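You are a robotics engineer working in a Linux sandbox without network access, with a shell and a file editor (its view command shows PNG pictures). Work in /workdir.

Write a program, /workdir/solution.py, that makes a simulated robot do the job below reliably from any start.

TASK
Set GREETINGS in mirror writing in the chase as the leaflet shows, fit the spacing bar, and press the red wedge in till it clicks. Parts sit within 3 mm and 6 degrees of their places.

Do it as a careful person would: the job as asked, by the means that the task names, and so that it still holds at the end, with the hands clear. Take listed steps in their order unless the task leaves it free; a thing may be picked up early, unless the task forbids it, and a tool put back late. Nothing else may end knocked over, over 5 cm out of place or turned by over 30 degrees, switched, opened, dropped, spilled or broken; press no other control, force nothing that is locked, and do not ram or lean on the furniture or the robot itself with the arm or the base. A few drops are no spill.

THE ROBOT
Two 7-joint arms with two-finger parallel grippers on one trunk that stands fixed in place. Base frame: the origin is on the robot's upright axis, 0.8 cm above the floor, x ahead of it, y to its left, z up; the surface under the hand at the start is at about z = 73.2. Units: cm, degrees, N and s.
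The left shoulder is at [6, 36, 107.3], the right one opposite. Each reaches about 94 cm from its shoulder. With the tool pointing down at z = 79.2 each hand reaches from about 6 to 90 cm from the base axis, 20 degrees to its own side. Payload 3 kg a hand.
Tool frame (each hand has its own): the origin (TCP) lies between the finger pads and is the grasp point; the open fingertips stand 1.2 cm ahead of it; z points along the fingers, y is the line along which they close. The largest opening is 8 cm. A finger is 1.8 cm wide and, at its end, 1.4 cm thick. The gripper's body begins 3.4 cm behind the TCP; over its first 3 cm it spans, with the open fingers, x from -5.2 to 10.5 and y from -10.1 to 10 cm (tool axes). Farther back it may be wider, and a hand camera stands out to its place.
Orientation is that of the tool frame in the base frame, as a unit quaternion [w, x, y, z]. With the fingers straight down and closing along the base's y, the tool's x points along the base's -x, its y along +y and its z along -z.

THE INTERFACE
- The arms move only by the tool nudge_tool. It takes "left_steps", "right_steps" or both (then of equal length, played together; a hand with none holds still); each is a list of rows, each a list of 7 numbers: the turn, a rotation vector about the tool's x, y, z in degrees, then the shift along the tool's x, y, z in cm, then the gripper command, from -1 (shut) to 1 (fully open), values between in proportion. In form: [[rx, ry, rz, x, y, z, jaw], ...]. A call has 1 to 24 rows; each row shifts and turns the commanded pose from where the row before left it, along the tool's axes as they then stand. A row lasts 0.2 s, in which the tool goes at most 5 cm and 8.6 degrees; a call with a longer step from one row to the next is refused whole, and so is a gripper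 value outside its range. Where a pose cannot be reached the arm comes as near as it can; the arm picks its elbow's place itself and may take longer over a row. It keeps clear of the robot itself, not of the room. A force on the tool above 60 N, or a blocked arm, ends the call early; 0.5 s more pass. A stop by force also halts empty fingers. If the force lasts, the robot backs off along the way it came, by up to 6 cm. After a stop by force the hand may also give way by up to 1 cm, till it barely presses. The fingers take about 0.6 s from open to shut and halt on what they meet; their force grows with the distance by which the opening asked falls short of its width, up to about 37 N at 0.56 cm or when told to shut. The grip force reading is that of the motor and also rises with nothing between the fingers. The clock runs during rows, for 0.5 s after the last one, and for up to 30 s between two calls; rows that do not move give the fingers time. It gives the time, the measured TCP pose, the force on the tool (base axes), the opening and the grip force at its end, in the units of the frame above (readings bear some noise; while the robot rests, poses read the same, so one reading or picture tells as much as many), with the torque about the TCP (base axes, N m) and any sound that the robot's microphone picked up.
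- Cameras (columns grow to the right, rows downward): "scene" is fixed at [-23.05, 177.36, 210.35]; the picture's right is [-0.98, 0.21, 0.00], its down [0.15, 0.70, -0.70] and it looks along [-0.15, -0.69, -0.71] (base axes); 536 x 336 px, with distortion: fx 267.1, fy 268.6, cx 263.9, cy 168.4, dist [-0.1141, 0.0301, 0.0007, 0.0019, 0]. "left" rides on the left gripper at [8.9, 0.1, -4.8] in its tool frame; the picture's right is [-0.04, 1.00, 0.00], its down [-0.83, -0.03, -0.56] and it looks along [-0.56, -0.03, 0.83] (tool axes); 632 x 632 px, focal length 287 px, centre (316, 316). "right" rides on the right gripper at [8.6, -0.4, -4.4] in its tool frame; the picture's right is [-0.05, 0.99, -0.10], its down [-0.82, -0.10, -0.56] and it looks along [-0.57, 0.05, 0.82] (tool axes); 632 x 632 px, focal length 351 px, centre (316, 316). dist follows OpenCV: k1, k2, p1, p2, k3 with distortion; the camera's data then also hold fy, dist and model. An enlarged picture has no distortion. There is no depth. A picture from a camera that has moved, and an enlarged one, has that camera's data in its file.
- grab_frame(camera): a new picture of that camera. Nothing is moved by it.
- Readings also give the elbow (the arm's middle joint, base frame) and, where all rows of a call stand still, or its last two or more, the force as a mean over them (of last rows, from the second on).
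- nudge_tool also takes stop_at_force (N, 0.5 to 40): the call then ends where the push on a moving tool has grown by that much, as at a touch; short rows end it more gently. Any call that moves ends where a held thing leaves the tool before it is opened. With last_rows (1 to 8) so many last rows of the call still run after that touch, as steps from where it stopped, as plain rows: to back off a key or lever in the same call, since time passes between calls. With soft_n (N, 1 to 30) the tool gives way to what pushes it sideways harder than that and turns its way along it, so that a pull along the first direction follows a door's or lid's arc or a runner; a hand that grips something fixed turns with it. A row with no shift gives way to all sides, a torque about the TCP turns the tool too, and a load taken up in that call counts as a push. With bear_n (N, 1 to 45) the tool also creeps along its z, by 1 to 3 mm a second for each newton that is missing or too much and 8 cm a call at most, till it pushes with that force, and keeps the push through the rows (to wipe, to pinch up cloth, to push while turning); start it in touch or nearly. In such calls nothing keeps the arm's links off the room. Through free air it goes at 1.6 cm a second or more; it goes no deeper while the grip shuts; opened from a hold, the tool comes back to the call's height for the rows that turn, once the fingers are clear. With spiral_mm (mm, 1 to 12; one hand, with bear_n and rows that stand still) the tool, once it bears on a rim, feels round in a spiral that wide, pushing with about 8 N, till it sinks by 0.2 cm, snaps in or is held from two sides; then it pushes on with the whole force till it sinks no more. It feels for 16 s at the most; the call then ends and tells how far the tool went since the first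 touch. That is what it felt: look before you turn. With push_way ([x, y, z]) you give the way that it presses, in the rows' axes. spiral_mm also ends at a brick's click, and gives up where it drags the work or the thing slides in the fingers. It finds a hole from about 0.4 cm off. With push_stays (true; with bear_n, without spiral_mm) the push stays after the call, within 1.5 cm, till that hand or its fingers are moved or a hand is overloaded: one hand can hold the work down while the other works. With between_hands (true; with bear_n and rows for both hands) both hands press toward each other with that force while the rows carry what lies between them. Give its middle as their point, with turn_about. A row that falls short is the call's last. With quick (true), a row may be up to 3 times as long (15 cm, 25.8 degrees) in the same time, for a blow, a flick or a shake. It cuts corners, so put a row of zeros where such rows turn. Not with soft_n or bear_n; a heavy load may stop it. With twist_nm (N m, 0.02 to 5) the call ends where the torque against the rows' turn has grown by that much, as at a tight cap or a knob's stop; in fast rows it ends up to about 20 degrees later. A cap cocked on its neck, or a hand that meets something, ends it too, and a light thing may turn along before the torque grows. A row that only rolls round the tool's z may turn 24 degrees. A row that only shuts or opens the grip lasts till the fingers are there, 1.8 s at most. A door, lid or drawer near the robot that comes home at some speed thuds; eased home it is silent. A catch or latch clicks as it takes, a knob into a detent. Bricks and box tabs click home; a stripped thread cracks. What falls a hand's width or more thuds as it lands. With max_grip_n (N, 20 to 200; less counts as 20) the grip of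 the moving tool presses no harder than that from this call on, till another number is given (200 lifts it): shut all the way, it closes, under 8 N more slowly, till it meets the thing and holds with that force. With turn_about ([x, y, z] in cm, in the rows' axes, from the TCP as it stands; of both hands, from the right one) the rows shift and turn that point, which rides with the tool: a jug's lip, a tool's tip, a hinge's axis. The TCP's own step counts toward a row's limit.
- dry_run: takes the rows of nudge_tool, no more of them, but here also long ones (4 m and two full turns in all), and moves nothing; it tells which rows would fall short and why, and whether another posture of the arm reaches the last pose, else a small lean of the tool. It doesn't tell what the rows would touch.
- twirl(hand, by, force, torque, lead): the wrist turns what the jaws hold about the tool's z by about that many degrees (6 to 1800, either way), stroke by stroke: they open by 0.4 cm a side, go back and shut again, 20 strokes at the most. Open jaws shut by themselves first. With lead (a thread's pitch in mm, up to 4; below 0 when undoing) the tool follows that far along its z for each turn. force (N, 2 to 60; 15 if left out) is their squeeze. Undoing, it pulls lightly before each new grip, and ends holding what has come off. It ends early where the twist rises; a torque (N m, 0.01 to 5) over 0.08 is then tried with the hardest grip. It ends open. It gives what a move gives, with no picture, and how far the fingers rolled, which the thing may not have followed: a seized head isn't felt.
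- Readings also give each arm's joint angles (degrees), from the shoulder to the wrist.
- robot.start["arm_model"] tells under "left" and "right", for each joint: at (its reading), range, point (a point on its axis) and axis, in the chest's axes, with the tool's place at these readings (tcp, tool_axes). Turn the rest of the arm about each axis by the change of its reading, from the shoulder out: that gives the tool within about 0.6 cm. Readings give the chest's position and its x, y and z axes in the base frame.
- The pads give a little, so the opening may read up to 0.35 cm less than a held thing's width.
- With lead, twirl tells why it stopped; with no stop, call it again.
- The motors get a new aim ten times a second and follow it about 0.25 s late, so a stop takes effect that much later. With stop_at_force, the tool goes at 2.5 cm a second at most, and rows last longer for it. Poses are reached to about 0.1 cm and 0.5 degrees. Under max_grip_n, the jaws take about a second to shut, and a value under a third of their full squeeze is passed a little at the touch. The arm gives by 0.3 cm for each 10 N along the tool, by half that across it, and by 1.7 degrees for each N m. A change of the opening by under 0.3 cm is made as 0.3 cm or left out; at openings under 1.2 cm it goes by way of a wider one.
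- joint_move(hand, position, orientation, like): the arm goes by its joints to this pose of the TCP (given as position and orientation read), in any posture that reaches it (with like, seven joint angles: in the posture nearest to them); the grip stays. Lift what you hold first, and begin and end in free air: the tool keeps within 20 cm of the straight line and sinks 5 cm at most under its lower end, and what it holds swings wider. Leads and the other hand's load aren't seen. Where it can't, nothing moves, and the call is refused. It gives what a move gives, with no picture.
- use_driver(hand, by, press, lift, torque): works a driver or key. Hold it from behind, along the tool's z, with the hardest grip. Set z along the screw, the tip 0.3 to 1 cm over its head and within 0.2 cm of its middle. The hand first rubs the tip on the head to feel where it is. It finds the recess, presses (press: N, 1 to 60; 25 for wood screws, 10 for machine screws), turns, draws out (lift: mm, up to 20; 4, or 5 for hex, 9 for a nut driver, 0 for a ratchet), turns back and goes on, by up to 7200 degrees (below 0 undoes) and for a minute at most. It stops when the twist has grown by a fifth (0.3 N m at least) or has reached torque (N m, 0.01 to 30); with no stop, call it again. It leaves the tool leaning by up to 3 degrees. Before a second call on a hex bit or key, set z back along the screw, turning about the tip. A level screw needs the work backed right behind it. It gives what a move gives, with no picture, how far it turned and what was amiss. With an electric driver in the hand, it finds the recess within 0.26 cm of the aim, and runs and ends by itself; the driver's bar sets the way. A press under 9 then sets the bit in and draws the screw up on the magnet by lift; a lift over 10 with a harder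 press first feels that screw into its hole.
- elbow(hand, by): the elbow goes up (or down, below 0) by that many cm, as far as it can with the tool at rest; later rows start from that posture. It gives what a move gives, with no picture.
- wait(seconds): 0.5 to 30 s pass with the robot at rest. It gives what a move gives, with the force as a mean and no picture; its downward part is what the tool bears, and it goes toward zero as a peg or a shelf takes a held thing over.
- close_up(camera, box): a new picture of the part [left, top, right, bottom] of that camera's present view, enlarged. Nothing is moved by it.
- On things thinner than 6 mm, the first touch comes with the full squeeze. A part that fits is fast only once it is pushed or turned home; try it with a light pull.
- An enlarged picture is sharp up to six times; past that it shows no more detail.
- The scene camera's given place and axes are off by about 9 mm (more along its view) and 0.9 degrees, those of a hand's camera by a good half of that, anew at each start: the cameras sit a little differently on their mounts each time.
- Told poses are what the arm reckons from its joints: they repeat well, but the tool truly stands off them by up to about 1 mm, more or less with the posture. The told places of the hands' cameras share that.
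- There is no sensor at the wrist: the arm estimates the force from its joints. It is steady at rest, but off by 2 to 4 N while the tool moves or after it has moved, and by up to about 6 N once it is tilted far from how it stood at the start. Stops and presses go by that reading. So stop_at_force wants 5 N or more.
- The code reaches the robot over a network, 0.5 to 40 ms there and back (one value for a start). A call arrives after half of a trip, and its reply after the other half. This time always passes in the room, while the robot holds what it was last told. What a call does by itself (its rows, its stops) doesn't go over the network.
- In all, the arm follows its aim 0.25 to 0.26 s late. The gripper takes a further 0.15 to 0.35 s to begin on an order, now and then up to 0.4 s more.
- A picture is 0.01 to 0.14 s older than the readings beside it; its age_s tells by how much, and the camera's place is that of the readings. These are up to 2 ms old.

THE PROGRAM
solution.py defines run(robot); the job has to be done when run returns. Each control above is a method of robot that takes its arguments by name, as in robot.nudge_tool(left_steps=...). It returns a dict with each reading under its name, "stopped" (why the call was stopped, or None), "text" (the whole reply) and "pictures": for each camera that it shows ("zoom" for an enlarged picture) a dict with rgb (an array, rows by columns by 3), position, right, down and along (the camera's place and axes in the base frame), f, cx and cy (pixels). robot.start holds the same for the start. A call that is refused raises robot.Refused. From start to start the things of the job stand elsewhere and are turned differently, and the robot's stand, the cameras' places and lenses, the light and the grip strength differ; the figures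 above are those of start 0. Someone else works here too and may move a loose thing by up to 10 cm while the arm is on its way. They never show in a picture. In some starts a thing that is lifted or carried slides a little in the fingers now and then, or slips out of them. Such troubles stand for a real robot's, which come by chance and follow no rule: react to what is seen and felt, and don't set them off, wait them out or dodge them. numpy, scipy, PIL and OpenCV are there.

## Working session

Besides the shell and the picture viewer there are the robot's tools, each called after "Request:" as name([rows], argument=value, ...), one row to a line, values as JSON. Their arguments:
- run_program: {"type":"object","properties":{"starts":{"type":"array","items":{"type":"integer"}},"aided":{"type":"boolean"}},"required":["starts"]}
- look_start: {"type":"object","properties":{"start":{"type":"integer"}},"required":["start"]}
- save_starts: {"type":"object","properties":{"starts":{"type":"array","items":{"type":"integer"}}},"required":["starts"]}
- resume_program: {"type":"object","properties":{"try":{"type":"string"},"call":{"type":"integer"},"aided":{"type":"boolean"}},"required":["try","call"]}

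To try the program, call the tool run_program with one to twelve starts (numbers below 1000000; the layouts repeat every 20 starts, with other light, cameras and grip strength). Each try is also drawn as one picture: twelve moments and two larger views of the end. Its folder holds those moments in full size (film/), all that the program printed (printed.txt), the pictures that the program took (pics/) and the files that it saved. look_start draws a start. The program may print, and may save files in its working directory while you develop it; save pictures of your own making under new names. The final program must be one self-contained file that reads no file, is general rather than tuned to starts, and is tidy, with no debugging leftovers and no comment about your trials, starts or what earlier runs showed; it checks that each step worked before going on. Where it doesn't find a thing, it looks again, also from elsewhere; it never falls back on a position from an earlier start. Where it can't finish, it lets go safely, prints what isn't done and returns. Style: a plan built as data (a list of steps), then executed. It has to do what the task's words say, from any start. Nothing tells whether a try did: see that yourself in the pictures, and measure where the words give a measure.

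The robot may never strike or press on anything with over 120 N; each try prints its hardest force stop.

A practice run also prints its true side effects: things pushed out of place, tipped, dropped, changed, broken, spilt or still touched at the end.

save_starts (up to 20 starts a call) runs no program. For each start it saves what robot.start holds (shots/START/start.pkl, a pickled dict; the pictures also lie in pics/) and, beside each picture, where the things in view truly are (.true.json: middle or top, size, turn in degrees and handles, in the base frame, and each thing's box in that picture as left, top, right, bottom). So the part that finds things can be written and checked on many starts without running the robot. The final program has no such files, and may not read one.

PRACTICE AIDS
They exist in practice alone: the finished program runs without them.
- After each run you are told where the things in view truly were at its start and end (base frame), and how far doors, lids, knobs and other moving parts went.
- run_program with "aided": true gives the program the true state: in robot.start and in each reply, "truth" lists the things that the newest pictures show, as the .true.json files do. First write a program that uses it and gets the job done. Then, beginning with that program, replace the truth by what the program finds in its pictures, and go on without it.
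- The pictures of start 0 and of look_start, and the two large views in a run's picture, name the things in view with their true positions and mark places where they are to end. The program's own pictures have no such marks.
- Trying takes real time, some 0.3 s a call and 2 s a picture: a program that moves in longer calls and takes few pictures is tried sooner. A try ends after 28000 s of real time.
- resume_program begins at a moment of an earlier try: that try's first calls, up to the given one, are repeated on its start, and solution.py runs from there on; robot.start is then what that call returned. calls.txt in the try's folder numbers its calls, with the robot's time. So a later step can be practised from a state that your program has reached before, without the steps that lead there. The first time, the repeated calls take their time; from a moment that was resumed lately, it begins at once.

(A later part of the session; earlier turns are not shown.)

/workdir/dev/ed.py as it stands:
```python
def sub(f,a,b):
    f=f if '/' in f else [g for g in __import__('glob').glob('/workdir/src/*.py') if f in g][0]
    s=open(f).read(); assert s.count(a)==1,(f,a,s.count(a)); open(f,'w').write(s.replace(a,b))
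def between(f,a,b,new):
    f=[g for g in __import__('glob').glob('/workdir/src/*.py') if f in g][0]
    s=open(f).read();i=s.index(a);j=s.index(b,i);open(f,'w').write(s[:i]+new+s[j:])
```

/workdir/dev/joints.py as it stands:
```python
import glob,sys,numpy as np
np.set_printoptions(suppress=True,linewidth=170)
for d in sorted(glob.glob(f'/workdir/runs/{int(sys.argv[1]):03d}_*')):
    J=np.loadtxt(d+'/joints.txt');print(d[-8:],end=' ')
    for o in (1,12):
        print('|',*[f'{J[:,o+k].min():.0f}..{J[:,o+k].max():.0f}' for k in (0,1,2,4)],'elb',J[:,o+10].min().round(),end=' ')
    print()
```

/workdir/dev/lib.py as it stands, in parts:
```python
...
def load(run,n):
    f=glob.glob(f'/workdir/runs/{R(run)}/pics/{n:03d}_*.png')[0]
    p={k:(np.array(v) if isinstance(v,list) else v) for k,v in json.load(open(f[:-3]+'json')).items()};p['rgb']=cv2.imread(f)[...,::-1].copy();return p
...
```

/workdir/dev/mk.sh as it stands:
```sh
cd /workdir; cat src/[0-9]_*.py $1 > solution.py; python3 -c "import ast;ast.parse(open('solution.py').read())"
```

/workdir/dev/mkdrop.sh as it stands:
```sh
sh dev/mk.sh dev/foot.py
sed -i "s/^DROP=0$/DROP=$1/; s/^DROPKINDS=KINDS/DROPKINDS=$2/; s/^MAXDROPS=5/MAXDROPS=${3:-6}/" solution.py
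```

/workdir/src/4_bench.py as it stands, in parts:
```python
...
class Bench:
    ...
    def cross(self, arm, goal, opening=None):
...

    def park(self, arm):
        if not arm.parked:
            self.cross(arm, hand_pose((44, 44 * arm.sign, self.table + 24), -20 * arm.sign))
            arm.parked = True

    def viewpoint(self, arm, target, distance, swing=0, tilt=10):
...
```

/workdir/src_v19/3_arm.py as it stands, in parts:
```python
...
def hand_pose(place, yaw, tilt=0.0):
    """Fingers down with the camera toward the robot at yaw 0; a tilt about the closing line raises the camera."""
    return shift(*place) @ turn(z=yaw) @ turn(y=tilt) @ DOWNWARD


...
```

```bash
cd /workdir; python3 - <<'E'
import cv2,numpy as np,glob,json
ims=[cv2.imread(f'shots/{s}/pics/000_scene.png') for s in range(20)]
ims=[cv2.resize(i,(402,252),interpolation=cv2.INTER_AREA) for i in ims]
cv2.imwrite('out/scenes.png',np.vstack([np.hstack(ims[r*4:r*4+4]) for r in range(5)]))
names={}
for s in range(20):
    for f in glob.glob(f'shots/{s}/pics/*.true.json'):
        T=json.load(open(f));T=T if isinstance(T,list) else T['things']
        for t in T:
            if 'letter' not in t['name']: names.setdefault(t['name'],{})[s]=t
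for n,d in names.items():
    P=np.array([t.get('centre',t.get('top')) for t in d.values()],float);print(n,len(d),P.min(0),P.max(0),list(d.values())[0].get('size'))
E
```

```text
type chase 20 [ 56.1 -29.3  73.9] [80.2  2.4 75.6] [27.7, 10.5, 1.7]
spacing bar 20 [ 59.7 -57.9  74.4] [ 81.8 -30.   76.1] [21.4, 1.7, 1.9]
red wedge 20 [ 57.9 -53.1  74.5] [81.4 12.  76.1] [1.5, 3.1, 2.0]
type tray 19 [60.6  7.7 73.5] [78.1 33.  75.1] [23.2, 22.3, 0.8]
furniture tray 8 [ 60.8 -55.1  73.6] [ 70.9 -33.2  75.1] [12.5, 25.4, 0.8]
type leaflet 3 [ 86.4 -25.2  86.5] [97.4 -8.3 87.7] [42.0, 19.3, 26.5]
```

View /workdir/out/scenes.png

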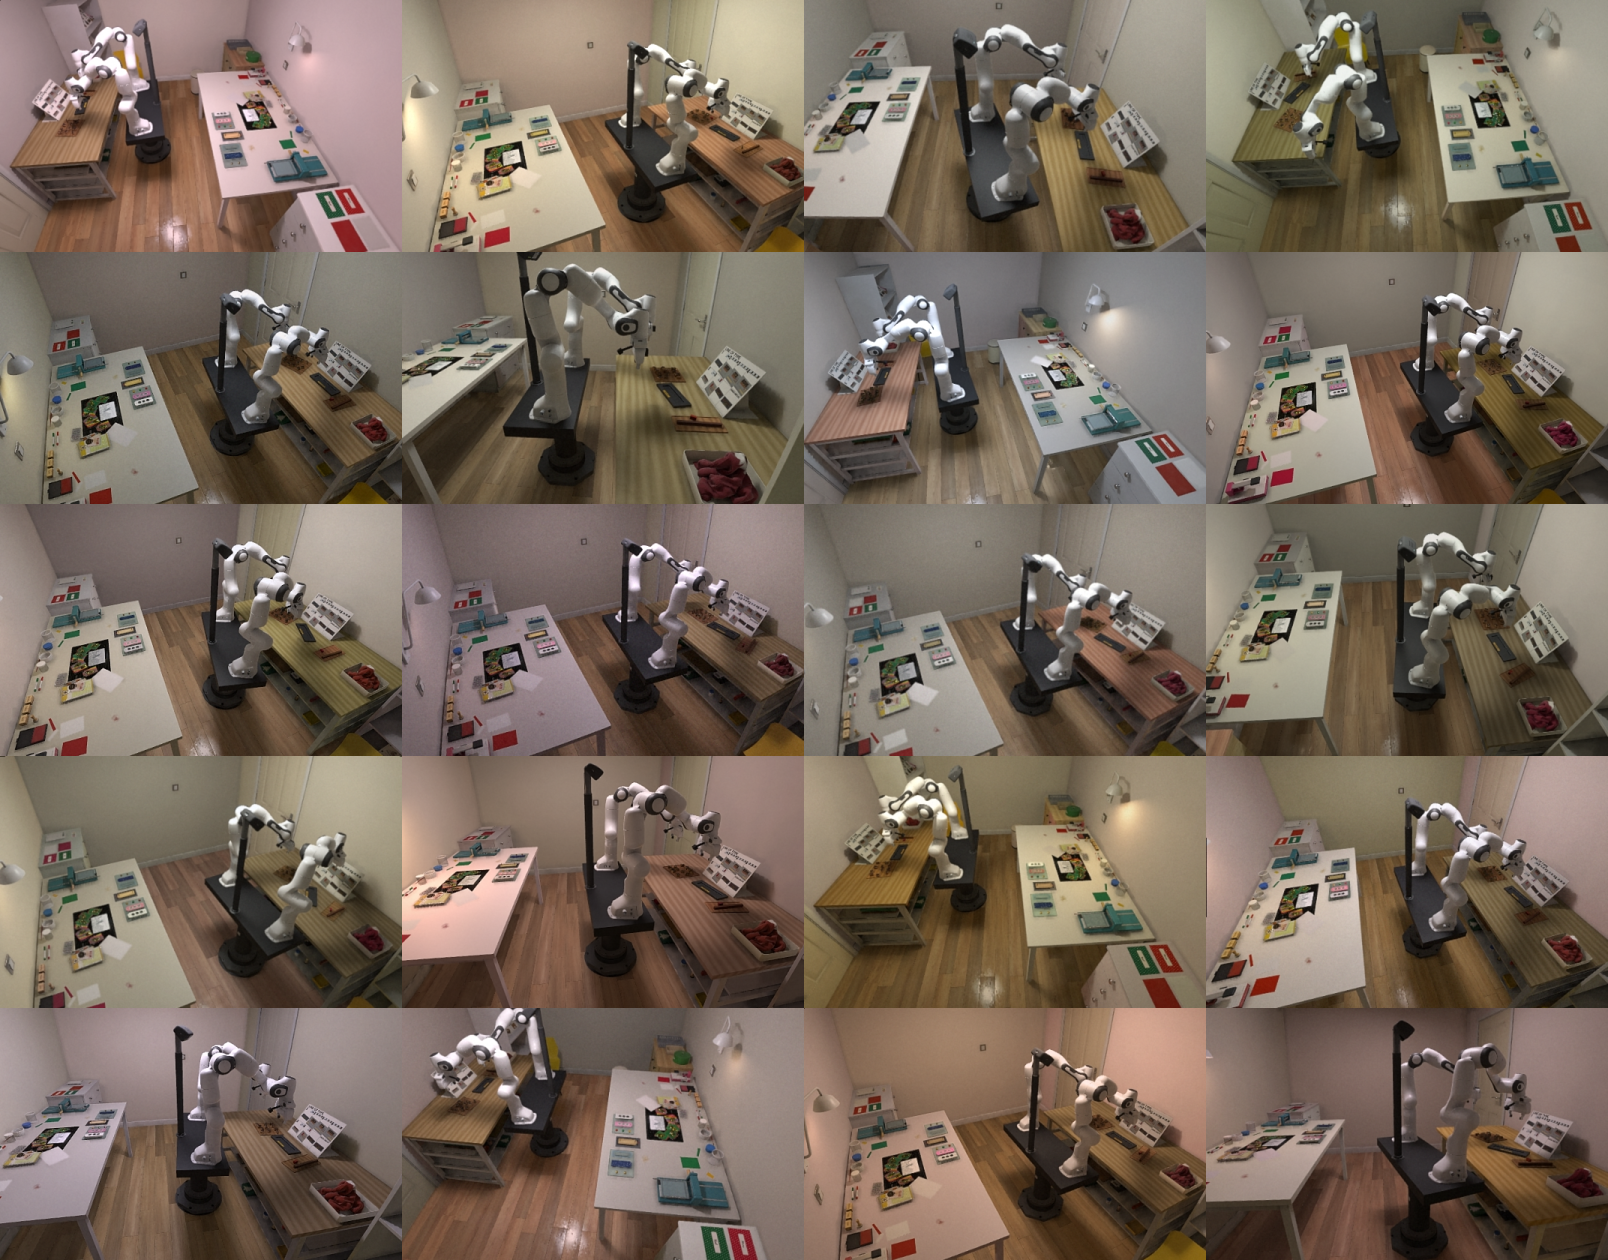

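```bash
cd /workdir; cat > /tmp/e.py <<'E'
exec(open('/workdir/dev/ed.py').read())
sub('4_','''    def park(self, arm):
        if not arm.parked:
            self.cross(arm, hand_pose((44, 44 * arm.sign, self.table + 24), -20 * arm.sign))
''','''    def park(self, arm):
        """Takes the hand out to its own side, so far that the upper arm does not pass through the upright."""
        if not arm.parked:
            self.cross(arm, hand_pose((54, 64 * arm.sign, self.table + 24), -10 * arm.sign))
''')
E
python3 /tmp/e.py; sh dev/mkdrop.sh 0.9 '("bar",)' 1; cat dev/rep.py dev/rep2.py
```

```text
import sys,glob,re,pickle,numpy as np
W=dict(g=2.7,r=2.5,e=2.1,t=2.3,i=1.2,n=2.9,s=2.2)
for d in sorted(glob.glob(f'/workdir/runs/{int(sys.argv[1]):03d}_*'),key=lambda d:int(d.split('start')[1])):
    L=open(d+'/log.txt').read().split('\n')
    print('--',d.split('/')[-1],L[-2][:22],open(d+'/printed.txt').read().strip().split('\n')[-1][:30])
    f=lambda k:[float(re.search(r' m(\d\.\d+)',l)[1]) for l in L if k in l]
    fin=[l for l in L if 'SEAT' in l and ' 0.3 [' in l]
    off=[np.hypot(*map(float,re.search(r'\[(.*?)\]',l)[1].split())) for l in fin]
    print('   min match: load',min(f('  load'),default=0),'chase',min(f('  chase'),default=0),'seat',min(f('SEAT'),default=0),'| final off',round(max(off,default=0),2),'| picks',sum(' pick ' in l for l in L),'false',sum(' pick ' in l and 'False' in l for l in L))
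    n=0
    for l in L:
        if 'TROUBLE' in l or 'heard' in l or 'OFF' in l or 'fall short' in l:
            n+=1
            if n<7: print('   ',l[:130])
import sys,glob
for d in sorted(glob.glob(f'/workdir/runs/{int(sys.argv[1]):03d}_*'),key=lambda d:int(d.split('start')[1])):
    if len(sys.argv)>2 and d.split('start')[1] not in sys.argv[2:]: continue
    L=open(d+'/log.txt').read().split('\n')
    print('--',d.split('/')[-1],L[-2][:22],open(d+'/printed.txt').read().strip().split('\n')[-1][:40])
    n=0
    for l in L:
        if ('TROUBLE' in l and 'slipped' not in l) or 'FALLEN' in l or 'OFF' in l or 'ACCEPTED' in l or 'LOOKFOR' in l and 'False' in l:
            n+=1
            if n<16: print('  ',l[:140].replace('truth ',''))
```

Request:
run_program(starts=[100,101,102,103,104,105], aided=true)

```text
start 100: the program ran to its end; ended at 581 s after 391 calls; force stops 0; side effects: none; picture: runs/024_start100/film.png
truly, at the start (base frame, cm): type chase middle [67.6, -14.5, 74.1], turned -91.0 degrees; letter g block middle [72.4, 20.9, 74.8], turned 16.0 degrees; letter r block middle [66.1, 11.3, 74.8], turned 167.0 degrees; letter e block middle [70.4, 10.6, 74.8], turned -125.0 degrees; letter e block middle [67.9, 27.9, 74.8], turned 16.0 degrees; letter t block middle [67.2, 15.9, 74.8], turned 69.0 degrees; letter i block middle [78.9, 8.0, 74.8], turned 20.0 degrees; letter n block middle [75.3, 24.8, 74.8], turned 144.0 degrees; letter g block middle [80.5, 20.8, 74.8], turned 114.0 degrees; letter s block middle [72.5, 15.0, 74.8], turned -13.0 degrees; spacing bar middle [68.1, -43.7, 74.6], turned -12.0 degrees; red wedge middle [68.5, -38.1, 74.6], turned 109.0 degrees; letter o block middle [66.8, 22.6, 74.9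], turned -102.0 degrees; type tray middle [73.1, 18.6, 73.6], turned -102.0 degrees; letter a block middle [79.5, 14.6, 74.8], turned 81.0 degrees; letter l block middle [81.6, 25.1, 74.7], turned -104.0 degrees
truly, at the end (base frame, cm): type chase middle [67.6, -14.5, 74.1], turned -91.0 degrees; letter g block middle [66.5, -24.0, 75.1], turned -91.0 degrees; letter r block middle [66.6, -21.5, 75.1], turned -91.0 degrees; letter e block middle [66.6, -19.3, 75.1], turned -91.0 degrees; letter e block middle [66.7, -17.3, 75.1], turned -91.0 degrees; letter t block middle [66.7, -15.2, 75.1], turned -91.0 degrees; letter i block middle [66.7, -13.6, 75.1], turned -91.0 degrees; letter n block middle [66.8, -11.6, 75.1], turned -91.0 degrees; letter g block middle [66.8, -8.8, 75.1], turned -91.0 degrees; letter s block middle [66.9, -6.4, 75.1], turned -91.0 degrees; spacing bar middle [69.2, -14.5, 74.9], turned -91.0 degrees; red wedge middle [66.9, -4.5, 75.0], turned 89.0 degrees; red t-shirt middle [64.3, -76.2, 77.2], its own corners (two of the hem, then the upper outer ends) [[63.3, -72.8, 73.8], [61.7, -75.0, 73.8], [65.3, -83.9, 73.8], [58.7, -65.7, 73.8]], the middle of its top edge [67.9, -71.4, 73.8], 20% lying open; shirt basket middle [63.9, -76.2, 75.9], turned -96.0 degrees; furniture tray middle [68.7, -41.6, 73.6], turned -115.0 degrees
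While trying to fit the spacing bar: the bar slipped out of the fingers.
Done: the type is set, the bar is in and the wedge has clicked.

start 101: the program ran to its end; ended at 685 s after 446 calls; force stops 0; side effects: none; picture: runs/024_start101/film.png
truly, at the start (base frame, cm): type chase middle [73.9, -14.0, 74.3], turned -79.0 degrees; letter g block middle [70.0, 29.7, 75.0], turned 177.0 degrees; letter r block middle [74.4, 9.9, 75.0], turned -173.0 degrees; letter e block middle [70.5, 22.5, 75.0], turned -61.0 degrees; letter e block middle [75.7, 16.4, 75.0], turned -71.0 degrees; letter t block middle [62.7, 27.6, 75.0], turned -128.0 degrees; letter i block middle [71.0, -38.1, 74.9], turned 143.0 degrees; letter n block middle [81.5, 25.2, 75.0], turned -20.0 degrees; letter g block middle [67.8, 10.2, 75.0], turned 73.0 degrees; letter s block middle [66.7, 15.8, 75.0], turned -43.0 degrees; spacing bar middle [76.1, -43.1, 74.7], turned -175.0 degrees; red wedge middle [81.4, 12.0, 74.8], turned 167.0 degrees; letter o block middle [66.0, 21.1, 75.0], turned -73.0 degrees; type tray middle [73.8, 20.3, 73.9], turned -73.0 degrees; letter a block middle [81.7, 19.5, 75.0], turned 110.0 degrees; letter l block middle [78.2, 31.0, 75.0], turned -75.0 degrees
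truly, at the end (base frame, cm): type chase middle [73.9, -14.0, 74.3], turned -79.0 degrees; letter g block middle [72.1, -8.8, 75.3], turned -79.0 degrees; letter r block middle [74.3, -20.8, 75.3], turned -79.0 degrees; letter e block middle [73.6, -16.8, 75.3], turned -79.0 degrees; letter e block middle [73.9, -18.7, 75.3], turned -79.0 degrees; letter t block middle [73.2, -14.8, 75.3], turned -79.0 degrees; letter i block middle [72.9, -13.2, 75.3], turned 101.0 degrees; letter n block middle [72.5, -11.3, 75.3], turned -79.0 degrees; letter g block middle [74.7, -23.2, 75.3], turned -79.0 degrees; letter s block middle [71.6, -6.5, 75.3], turned -80.0 degrees; spacing bar middle [75.5, -13.7, 75.1], turned -80.0 degrees; red wedge middle [71.3, -4.6, 75.2], turned 101.0 degrees; red t-shirt middle [76.3, -75.5, 77.4], its own corners (two of the hem, then the upper outer ends) [[74.8, -72.1, 74.0], [73.5, -74.5, 74.0], [78.2, -83.0, 74.0], [69.5, -65.6, 74.0]], the middle of its top edge [79.3, -70.2, 74.0], 20% lying open; shirt basket middle [75.8, -75.4, 76.0], turned -89.0 degrees; furniture tray middle [75.1, -41.5, 73.8], turned -80.0 degrees
While trying to fit the spacing bar: the bar slipped out of the fingers.
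Done: the type is set, the bar is in and the wedge has clicked.

start 102: the program ran to its end; ended at 885 s after 461 calls; force stops 0; side effects: none; picture: runs/024_start102/film.png
truly, at the start (base frame, cm): type chase middle [66.9, -17.9, 74.5], turned -112.0 degrees; letter g block middle [64.0, 5.0, 75.1], turned 148.0 degrees; letter r block middle [81.5, 11.2, 75.1], turned 87.0 degrees; letter e block middle [76.1, 15.0, 75.1], turned -159.0 degrees; letter e block middle [71.0, 21.2, 75.1], turned -60.0 degrees; letter t block middle [70.8, 4.2, 75.1], turned -54.0 degrees; letter i block middle [78.9, -1.1, 75.1], turned -119.0 degrees; letter n block middle [79.8, 19.4, 75.1], turned 142.0 degrees; letter g block middle [69.6, 10.5, 75.1], turned -19.0 degrees; letter s block middle [75.6, 7.2, 75.1], turned 15.0 degrees; spacing bar middle [64.6, -49.0, 75.0], turned 154.0 degrees; red wedge middle [65.1, -44.7, 75.0], turned 170.0 degrees; letter o block middle [70.6, 16.0, 75.2], turned -114.0 degrees; furniture tray middle [65.7, -47.2, 74.0], turned -116.0 degrees; type leaflet middle [96.9, -26.3, 86.9], turned -102.0 degrees; type tray middle [75.6, 10.5, 74.0], turned -114.0 degrees
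truly, at the end (base frame, cm): type chase middle [66.9, -17.9, 74.5], turned -112.0 degrees; letter g block middle [62.4, -26.3, 75.5], turned -112.0 degrees; letter r block middle [63.4, -24.0, 75.5], turned -112.0 degrees; letter e block middle [64.2, -22.0, 75.5], turned -112.0 degrees; letter e block middle [65.0, -20.1, 75.5], turned -112.0 degrees; letter t block middle [65.8, -18.2, 75.5], turned -112.0 degrees; letter i block middle [66.4, -16.6, 75.5], turned -112.0 degrees; letter n block middle [67.1, -14.8, 75.5], turned -112.0 degrees; letter g block middle [68.3, -12.1, 75.5], turned -112.0 degrees; letter s block middle [69.2, -9.9, 75.5], turned -112.0 degrees; spacing bar middle [68.7, -18.0, 76.2], turned 67.0 degrees; red wedge middle [65.1, -44.7, 75.0], turned 170.0 degrees; red t-shirt middle [56.8, -79.7, 77.5], its own corners (two of the hem, then the upper outer ends) [[56.3, -76.1, 74.1], [54.4, -78.1, 74.1], [56.7, -87.4, 74.1], [52.8, -68.5, 74.1]], the middle of its top edge [61.1, -75.4, 74.1], 20% lying open; shirt basket middle [56.4, -79.6, 75.9], turned -104.0 degrees; furniture tray middle [65.7, -47.2, 74.0], turned -116.0 degrees
While trying to set letter 7, N: the N slipped out of the fingers.
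While trying to fit the spacing bar: the bar slipped out of the fingers.
While trying to fit the spacing bar: the bar does not sit in its place.
While trying to fit the spacing bar: neither hand can get a grip on the bar.
While trying to fit the spacing bar: neither hand can get a grip on the bar.
While trying to fit the spacing bar: neither hand can get a grip on the bar.
While trying to fit the spacing bar: neither hand can get a grip on the bar.
While trying to fit the spacing bar: neither hand can get a grip on the bar.
While trying to fit the spacing bar: neither hand can get a grip on the bar.
Not done: fit the spacing bar; put the red wedge in its gap; press the wedge in till it clicks; put back any spare letter that was moved; check that every part sits in its place; take the hands clear.

start 103: the program ran to its end; ended at 722 s after 466 calls; force stops 0; side effects: none; picture: runs/024_start103/film.png
truly, at the start (base frame, cm): type chase middle [75.0, -29.4, 74.9], turned -127.0 degrees; letter g block middle [85.0, 5.9, 75.6], turned -112.0 degrees; letter r block middle [79.9, 6.7, 75.6], turned 85.0 degrees; letter e block middle [73.1, -2.3, 75.6], turned -179.0 degrees; letter e block middle [75.6, 15.5, 75.6], turned -168.0 degrees; letter t block middle [72.0, 6.2, 75.6], turned -53.0 degrees; letter i block middle [80.4, -4.6, 75.6], turned 22.0 degrees; letter n block middle [67.5, 3.0, 75.6], turned 82.0 degrees; letter g block middle [83.2, 13.0, 75.6], turned -42.0 degrees; letter s block middle [75.7, 2.3, 75.6], turned -25.0 degrees; spacing bar middle [69.5, -57.9, 75.4], turned 1.0 degrees; red wedge middle [64.8, -53.1, 75.5], turned 11.0 degrees; furniture tray middle [69.1, -55.1, 74.4], turned -82.0 degrees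; letter o block middle [73.9, 11.2, 75.5], turned -122.0 degrees; type leaflet middle [97.9, -32.4, 87.3], turned -98.0 degrees; type tray middle [78.0, 5.4, 74.4], turned -122.0 degrees
truly, at the end (base frame, cm): type chase middle [75.0, -29.4, 74.9], turned -127.0 degrees; letter g block middle [77.8, -24.0, 76.0], turned -127.0 degrees; letter r block middle [69.9, -34.7, 76.0], turned -127.0 degrees; letter e block middle [71.2, -32.8, 76.0], turned -127.0 degrees; letter e block middle [72.5, -31.2, 76.0], turned -127.0 degrees; letter t block middle [73.8, -29.4, 76.0], turned -127.0 degrees; letter i block middle [74.9, -28.0, 76.0], turned 53.0 degrees; letter n block middle [76.1, -26.3, 76.0], turned -127.0 degrees; letter g block middle [68.3, -36.8, 76.0], turned -127.0 degrees; letter s block middle [79.3, -22.0, 76.0], turned -127.0 degrees; spacing bar middle [76.4, -30.4, 75.8], turned 53.0 degrees; red wedge middle [80.5, -20.4, 75.9], turned 53.0 degrees; furniture tray middle [69.1, -55.1, 74.4], turned -82.0 degrees; red t-shirt middle [63.8, -90.0, 77.9], its own corners (two of the hem, then the upper outer ends) [[62.9, -86.5, 74.6], [61.2, -88.6, 74.6], [64.5, -97.7, 74.5], [58.6, -79.2, 74.5]], the middle of its top edge [67.6, -85.3, 74.6], 20% lying open; shirt basket middle [63.4, -89.9, 76.5], turned -98.0 degrees
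While trying to fit the spacing bar: the bar slipped out of the fingers.
Done: the type is set, the bar is in and the wedge has clicked.

start 104: the program ran to its end; ended at 837 s after 507 calls; force stops 0; side effects: none; picture: runs/024_start104/film.png
truly, at the start (base frame, cm): type chase middle [78.0, -19.3, 74.7], turned -82.0 degrees; letter g block middle [62.2, 25.4, 75.4], turned -43.0 degrees; letter r block middle [70.0, 14.5, 75.4], turned 152.0 degrees; letter e block middle [58.3, 21.0, 75.4], turned -106.0 degrees; letter e block middle [63.1, 12.4, 75.4], turned 31.0 degrees; letter t block middle [66.7, 21.2, 75.4], turned -112.0 degrees; letter i block middle [79.3, 12.8, 75.4], turned 164.0 degrees; letter n block middle [73.4, 24.4, 75.4], turned -20.0 degrees; letter g block middle [65.3, 6.4, 75.4], turned -76.0 degrees; letter s block middle [70.6, 7.2, 75.4], turned -96.0 degrees; spacing bar middle [76.6, -45.5, 75.2], turned -171.0 degrees; red wedge middle [71.5, -38.7, 75.2], turned 85.0 degrees; letter o block middle [59.9, 15.5, 75.4], turned -61.0 degrees; type tray middle [67.8, 16.4, 74.2], turned -61.0 degrees; letter l block middle [69.8, 28.1, 75.4], turned -63.0 degrees; furniture tray middle [76.6, -43.4, 74.2], turned -89.0 degrees
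truly, at the end (base frame, cm): type chase middle [78.0, -19.3, 74.7], turned -82.0 degrees; letter g block middle [76.3, -13.6, 75.8], turned -82.0 degrees; letter r block middle [78.1, -26.8, 75.8], turned -82.0 degrees; letter e block middle [77.8, -24.5, 75.8], turned -82.0 degrees; letter e block middle [77.5, -22.4, 75.8], turned -82.0 degrees; letter t block middle [77.2, -20.2, 75.8], turned -82.0 degrees; letter i block middle [76.9, -18.4, 75.8], turned 98.0 degrees; letter n block middle [76.7, -16.4, 75.8], turned -82.0 degrees; letter g block middle [78.5, -29.4, 75.8], turned -82.0 degrees; letter s block middle [76.0, -11.0, 75.8], turned -82.0 degrees; spacing bar middle [79.7, -19.1, 75.6], turned -82.0 degrees; red wedge middle [75.7, -9.0, 75.6], turned 97.0 degrees; red t-shirt middle [81.4, -77.7, 77.6], its own corners (two of the hem, then the upper outer ends) [[79.7, -74.5, 74.3], [78.6, -77.0, 74.3], [84.1, -84.9, 74.2], [73.6, -68.6, 74.2]], the middle of its top edge [83.9, -72.2, 74.3], 20% lying open; shirt basket middle [81.0, -77.7, 76.1], turned -83.0 degrees; furniture tray middle [76.6, -43.4, 74.2], turned -89.0 degrees
While trying to set letter 2, R: the R slipped out of the fingers.
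While trying to fit the spacing bar: the bar slipped out of the fingers.
Done: the type is set, the bar is in and the wedge has clicked.

start 105: the program ran to its end; ended at 683 s after 442 calls; force stops 0; side effects: none; picture: runs/024_start105/film.png
truly, at the start (base frame, cm): type chase middle [72.1, -14.6, 75.2], turned -80.0 degrees; letter g block middle [69.3, 13.5, 75.9], turned -150.0 degrees; letter r block middle [75.7, 14.1, 75.9], turned -56.0 degrees; letter e block middle [74.0, 25.0, 75.9], turned 140.0 degrees; letter e block middle [67.5, 24.5, 75.9], turned -151.0 degrees; letter t block middle [75.7, 19.5, 75.9], turned 116.0 degrees; letter i block middle [82.1, 8.5, 75.9], turned 90.0 degrees; letter n block middle [68.3, 6.6, 75.9], turned 36.0 degrees; letter g block middle [82.0, 18.7, 75.9], turned 42.0 degrees; letter s block middle [73.4, 9.0, 75.9], turned 62.0 degrees; spacing bar middle [78.1, -44.7, 75.7], turned 175.0 degrees; red wedge middle [76.8, -39.8, 75.7], turned -123.0 degrees; letter o block middle [68.7, 18.6, 75.9], turned -90.0 degrees; type tray middle [75.4, 15.9, 74.8], turned -90.0 degrees; letter l block middle [82.0, 24.3, 75.9], turned -92.0 degrees; letter a block middle [82.0, 13.1, 75.9], turned 93.0 degrees
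truly, at the end (base frame, cm): type chase middle [72.1, -14.6, 75.2], turned -80.0 degrees; letter g block middle [72.9, -24.2, 76.3], turned -80.0 degrees; letter r block middle [72.5, -21.7, 76.3], turned -80.0 degrees; letter e block middle [71.7, -17.6, 76.3], turned -80.0 degrees; letter e block middle [72.1, -19.5, 76.3], turned -80.0 degrees; letter t block middle [71.4, -15.5, 76.3], turned -80.0 degrees; letter i block middle [71.1, -13.8, 76.3], turned 100.0 degrees; letter n block middle [70.7, -11.9, 76.3], turned -80.0 degrees; letter g block middle [70.2, -9.1, 76.3], turned -80.0 degrees; letter s block middle [69.8, -6.8, 76.3], turned -80.0 degrees; spacing bar middle [73.7, -14.3, 76.1], turned 100.0 degrees; red wedge middle [69.5, -4.9, 76.2], turned -80.0 degrees; red t-shirt middle [75.2, -79.9, 78.3], its own corners (two of the hem, then the upper outer ends) [[73.9, -76.5, 74.9], [72.5, -78.9, 74.9], [76.8, -87.5, 74.9], [68.8, -69.8, 74.9]], the middle of its top edge [78.4, -74.8, 74.9], 20% lying open; shirt basket middle [74.8, -79.9, 76.9], turned -91.0 degrees; furniture tray middle [78.2, -43.6, 74.7], turned -92.0 degrees
While trying to fit the spacing bar: the bar slipped out of the fingers.
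Done: the type is set, the bar is in and the wedge has clicked.
```

```bash
cd /workdir; python3 dev/joints.py 24; awk '/fit the spacing bar/{f=1} f' runs/024_start102/log.txt | grep -v "SEAT [A-Z]\|barfit" | head -50 | cut -c1-160; grep -h "SEAT [IN] 0.45" runs/024*/log.txt | awk '!s[$1]++' | head -30
```

```text
start100 | -17..40 -11..76 -23..34 -39..23 elb 107.0 | -24..47 -11..69 -26..21 -36..15 elb 111.0 
start101 | -7..49 -11..75 -57..11 -26..30 elb 108.0 | -34..27 -12..68 -13..29 -39..13 elb 112.0 
start102 | -14..48 -11..72 -36..18 -30..20 elb 110.0 | -70..34 -11..81 -12..62 -55..12 elb 105.0 
start103 | -14..59 -11..74 -31..18 -25..64 elb 108.0 | -71..22 -11..82 -9..51 -57..14 elb 106.0 
start104 | -10..40 -11..66 -33..8 -28..18 elb 113.0 | -30..40 -11..68 -12..39 -38..10 elb 112.0 
start105 | -13..69 -11..74 -62..9 -28..47 elb 110.0 | -62..34 -11..74 -12..51 -56..11 elb 111.0 
527s #333 == fit the spacing bar
538s #337   scan 13 bw bar truth err [ 0.03 -0.07 -0.12] -179.3 tilt 0
548s #343  pick bar right final q180 tilt-0 lie0>0 cost 1.7 True [ 64.63 -49.07  75.83] w 1.62
552s #344 DROP row 11
552s #344 TROUBLE the bar slipped out of the fingers
562s #351   chase m0.77 v0.96 [ 66.94 -17.91  75.29] -112.16 0.00
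562s #352  next bar 0.45 [-0.33 -0.03] 0.0 m0.78 v0.99 c-0.08 
562s #352 == fit the spacing bar
562s #352   LOOKFOR bar True [ 68.59 -18.59  79.52]
567s #354   scan 13 nothing
604s #362   scan 13 b bar truth err [ 0.11 -0.31  0.16] 179.7 tilt 90
614s #368  pick bar right final q180 tilt-0 lie12>0 cost 0.1 True [ 69.83 -22.34  77.29] w 1.81
616s #370   chase m0.98 v0.52 [ 66.93 -17.88  75.33] -112.19 0.00
616s #371   load m0.92 [0.96 0.1  0.29] 0.6 truth err [-0.42 -1.15  0.39] 179.5 tilt 95
627s #380   chase m0.92 v0.75 [ 66.91 -17.89  75.35] -112.20 0.00
627s #381  SEAT bar 0.45 [0.53 0.3 ] -0.1 m0.52 v0.83 c0.57 OFF
627s #381 TROUBLE the bar does not sit in its place
635s #386   chase m0.99 v0.95 [ 66.93 -17.91  75.3 ] -112.16 0.00
635s #387  next bar 0.45 [-0.33  0.15] -0.2 m0.55 v1.00 c0.63 
635s #387 == fit the spacing bar
635s #387   LOOKFOR bar True [ 68.41 -18.5   76.31]
639s #389   scan 13 nothing
644s #394 TROUBLE neither hand can get a grip on the bar
677s #399   chase m0.99 v0.96 [ 66.92 -17.9   75.29] -112.15 0.00
677s #400  next bar 0.45 [-0.17  0.15] -0.2 m0.54 v1.00 c0.62 
677s #400 == fit the spacing bar
677s #400   LOOKFOR bar True [ 68.78 -17.97  77.  ]
681s #402   scan 13 nothing
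686s #407 TROUBLE neither hand can get a grip on the bar
719s #412   chase m0.99 v0.95 [ 66.95 -17.92  75.3 ] -112.16 0.00
719s #413  next bar 0.45 [-0.35  0.15] -0.2 m0.54 v1.00 c0.62 
719s #413 == fit the spacing bar
719s #413   LOOKFOR bar True [ 68.78 -17.97  77.  ]
724s #415   scan 13 nothing
729s #420 TROUBLE neither hand can get a grip on the bar
761s #425   chase m0.99 v0.96 [ 66.92 -17.9   75.32] -112.16 0.00
761s #426  next bar 0.45 [-0.33  0.16] -0.2 m0.53 v1.00 c0.61 
761s #426 == fit the spacing bar
761s #426   LOOKFOR bar True [ 68.76 -17.98  77.06]
765s #428   scan 13 nothing
770s #433 TROUBLE neither hand can get a grip on the bar
802s #438   chase m0.98 v0.95 [ 66.94 -17.91  75.28] -112.15 0.00
802s #439  next bar 0.45 [-0.34  0.14] -0.2 m0.54 v1.00 c0.62 
802s #439 == fit the spacing bar
802s #439   LOOKFOR bar True [ 68.79 -17.98  77.02]
807s #441   scan 13 nothing
812s #446 TROUBLE neither hand can get a grip on the bar
844s #451   chase m0.99 v0.95 [ 66.92 -17.89  75.29] -112.17 0.00
844s #452  next bar 0.45 [-0.33  0.14] -0.2 m0.54 v1.00 c0.62 
844s #452 == fit the spacing bar
307s #204  SEAT I 0.45 [-0.16 -0.  ] 0.2 m0.97 v1.00 c0.64 
356s #242  SEAT N 0.45 [-0.04 -0.  ] 0.1 m0.96 v1.00 c0.58 
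469s #325  SEAT I 0.45 [ 0.04 -0.01] -0.0 m0.84 v1.00 c0.45 
402s #263  SEAT I 0.45 [-0.21  0.05] -0.3 m0.94 v0.68 c0.02 
464s #306  SEAT N 0.45 [0.08 0.  ] -0.1 m0.95 v0.65 c0.63 
559s #375  SEAT I 0.45 [0.07 0.05] 0.6 m0.80 v0.70 c0.41 
359s #237  SEAT I 0.45 [-0.22  0.01] 0.6 m0.92 v0.65 c-0.00 
397s #259  SEAT I 0.45 [-0.19 -0.  ] 0.9 m0.85 v1.00 c0.41 
467s #290  SEAT N 0.45 [0.07 0.01] -0.0 m0.95 v0.66 c0.53 
562s #352  SEAT I 0.45 [0.08 0.01] 0.9 m0.82 v1.00 c0.44 
635s #387  SEAT I 0.45 [0.11 0.  ] -0.0 m0.83 v1.00 c0.44 
677s #400  SEAT I 0.45 [ 0.09 -0.  ] 0.5 m0.82 v1.00 c0.44 
719s #413  SEAT I 0.45 [0.07 0.01] 0.5 m0.80 v1.00 c0.46 
761s #426  SEAT I 0.45 [0.08 0.  ] 0.9 m0.84 v1.00 c0.47 
802s #439  SEAT I 0.45 [ 0.09 -0.  ] 0.8 m0.81 v1.00 c0.44 
844s #452  SEAT I 0.45 [ 0.12 -0.01] -0.1 m0.80 v1.00 c0.43 
439s #278  SEAT I 0.45 [-0.07  0.07] -0.1 m0.96 v0.48 c-0.15 
491s #317  SEAT N 0.45 [0.07 0.  ] 0.1 m0.97 v0.65 c0.57 
613s #402  SEAT I 0.45 [0.1  0.07] -0.0 m0.83 v1.00 c0.41 
537s #310  SEAT I 0.45 [-0.06  0.01] -0.0 m0.96 v0.48 c-0.06 
599s #354  SEAT N 0.45 [0.06 0.01] -0.0 m0.94 v0.65 c0.55 
716s #440  SEAT I 0.45 [0.04 0.01] 0.5 m0.84 v0.69 c0.45 
443s #287  SEAT I 0.45 [-0.17  0.01] -0.3 m0.87 v0.66 c0.03 
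470s #309  SEAT N 0.45 [0.04 0.02] 0.0 m0.93 v0.66 c0.48 
568s #375  SEAT I 0.45 [ 0.06 -0.  ] 0.0 m0.88 v1.00 c0.41 
```

View /workdir/runs/024_start102/film.png

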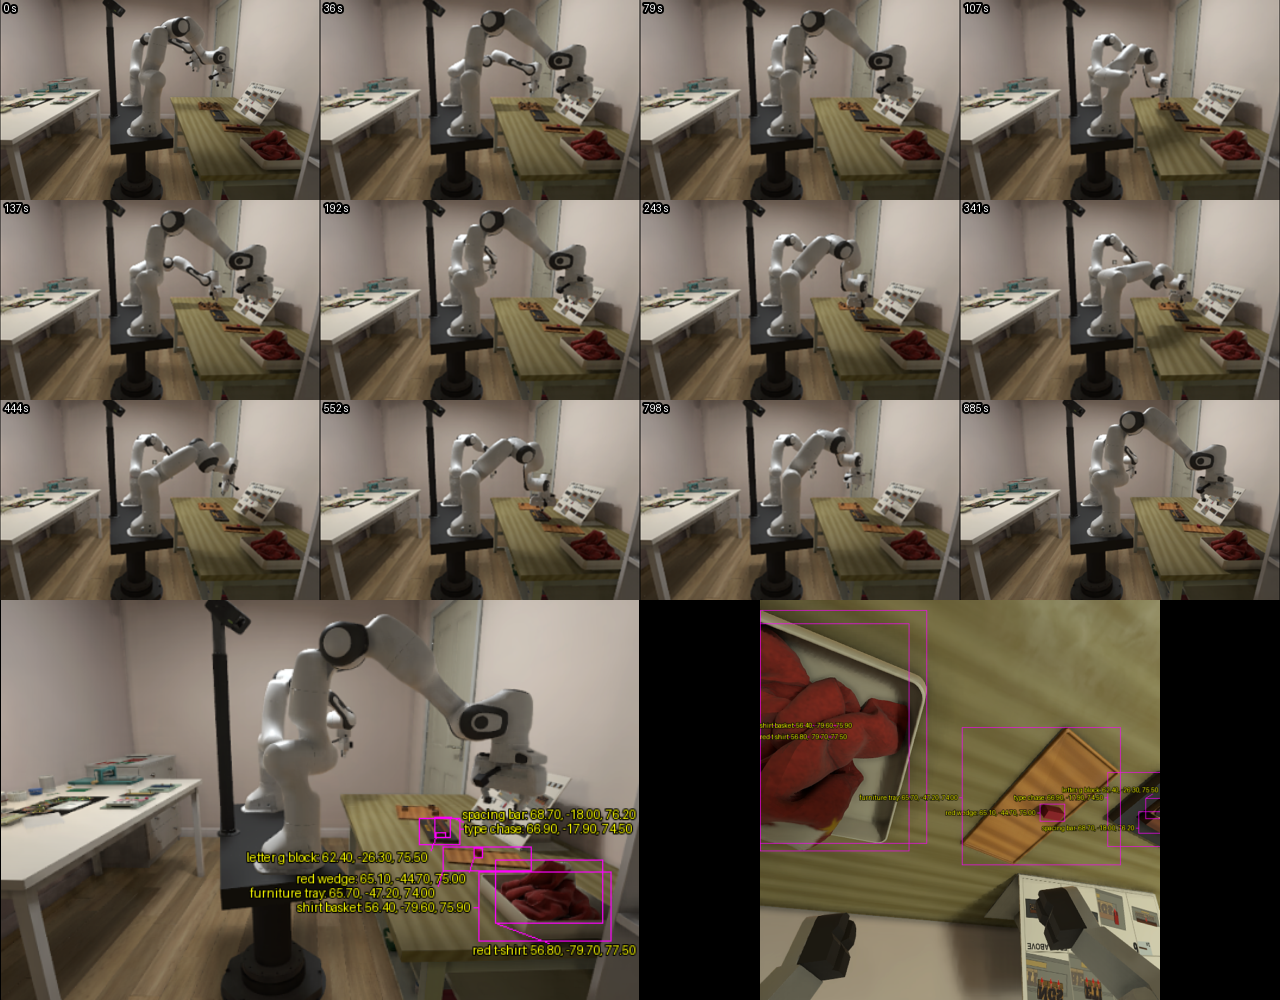

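```bash
cd /workdir; for d in runs/*/; do [ -f $d/log.txt ] && grep -A1 "STOPPED.*left the tool\|STOPPED.*held thing" $d/log.txt | grep TROUBLE | sed "s|^|$d |"; done | cut -c1-110; ls -d runs/*/ | wc -l; grep -h "STOPPED" runs/024*/log.txt | sed 's/.*STOPPED//; s/row [0-9]*//; s/\[.*//' | sort | uniq -c
```

```text
runs/012_start0/ 476s #350 TROUBLE the right hand was stopped: stopped in row 2 (right hand): the held thing l
runs/016_start21/ 284s #178 TROUBLE the E slipped out of the fingers
runs/017_start44/ 290s #179 TROUBLE the E slipped out of the fingers
runs/017_start55/ 190s #113 TROUBLE the R slipped out of the fingers
runs/020_start80/ 154s #85 TROUBLE the G slipped out of the fingers
runs/020_start80/ 414s #266 TROUBLE the N slipped out of the fingers
runs/020_start80/ 765s #522 TROUBLE the wedge slipped out of the fingers
runs/020_start85/ 440s #286 TROUBLE the N slipped out of the fingers
runs/023_start95/ 174s #99 TROUBLE the R slipped out of the fingers
runs/024_start102/ 379s #248 TROUBLE the N slipped out of the fingers
runs/024_start104/ 206s #116 TROUBLE the R slipped out of the fingers
76
     28  stopped in  (left hand): the force on the tool changed by as much 
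      1  stopped in  (left hand): the held thing left the tool; the comma 
     12  stopped in  (right hand): the force on the tool changed by as muc 
      1  stopped in  (right hand): the held thing left the tool; the comma 
```

```bash
cd /workdir; cp -r src src_v24; sh dev/mkdrop.sh 0.4 'LETTERS+("wedge",)' 7
```

```text
(no output)
```

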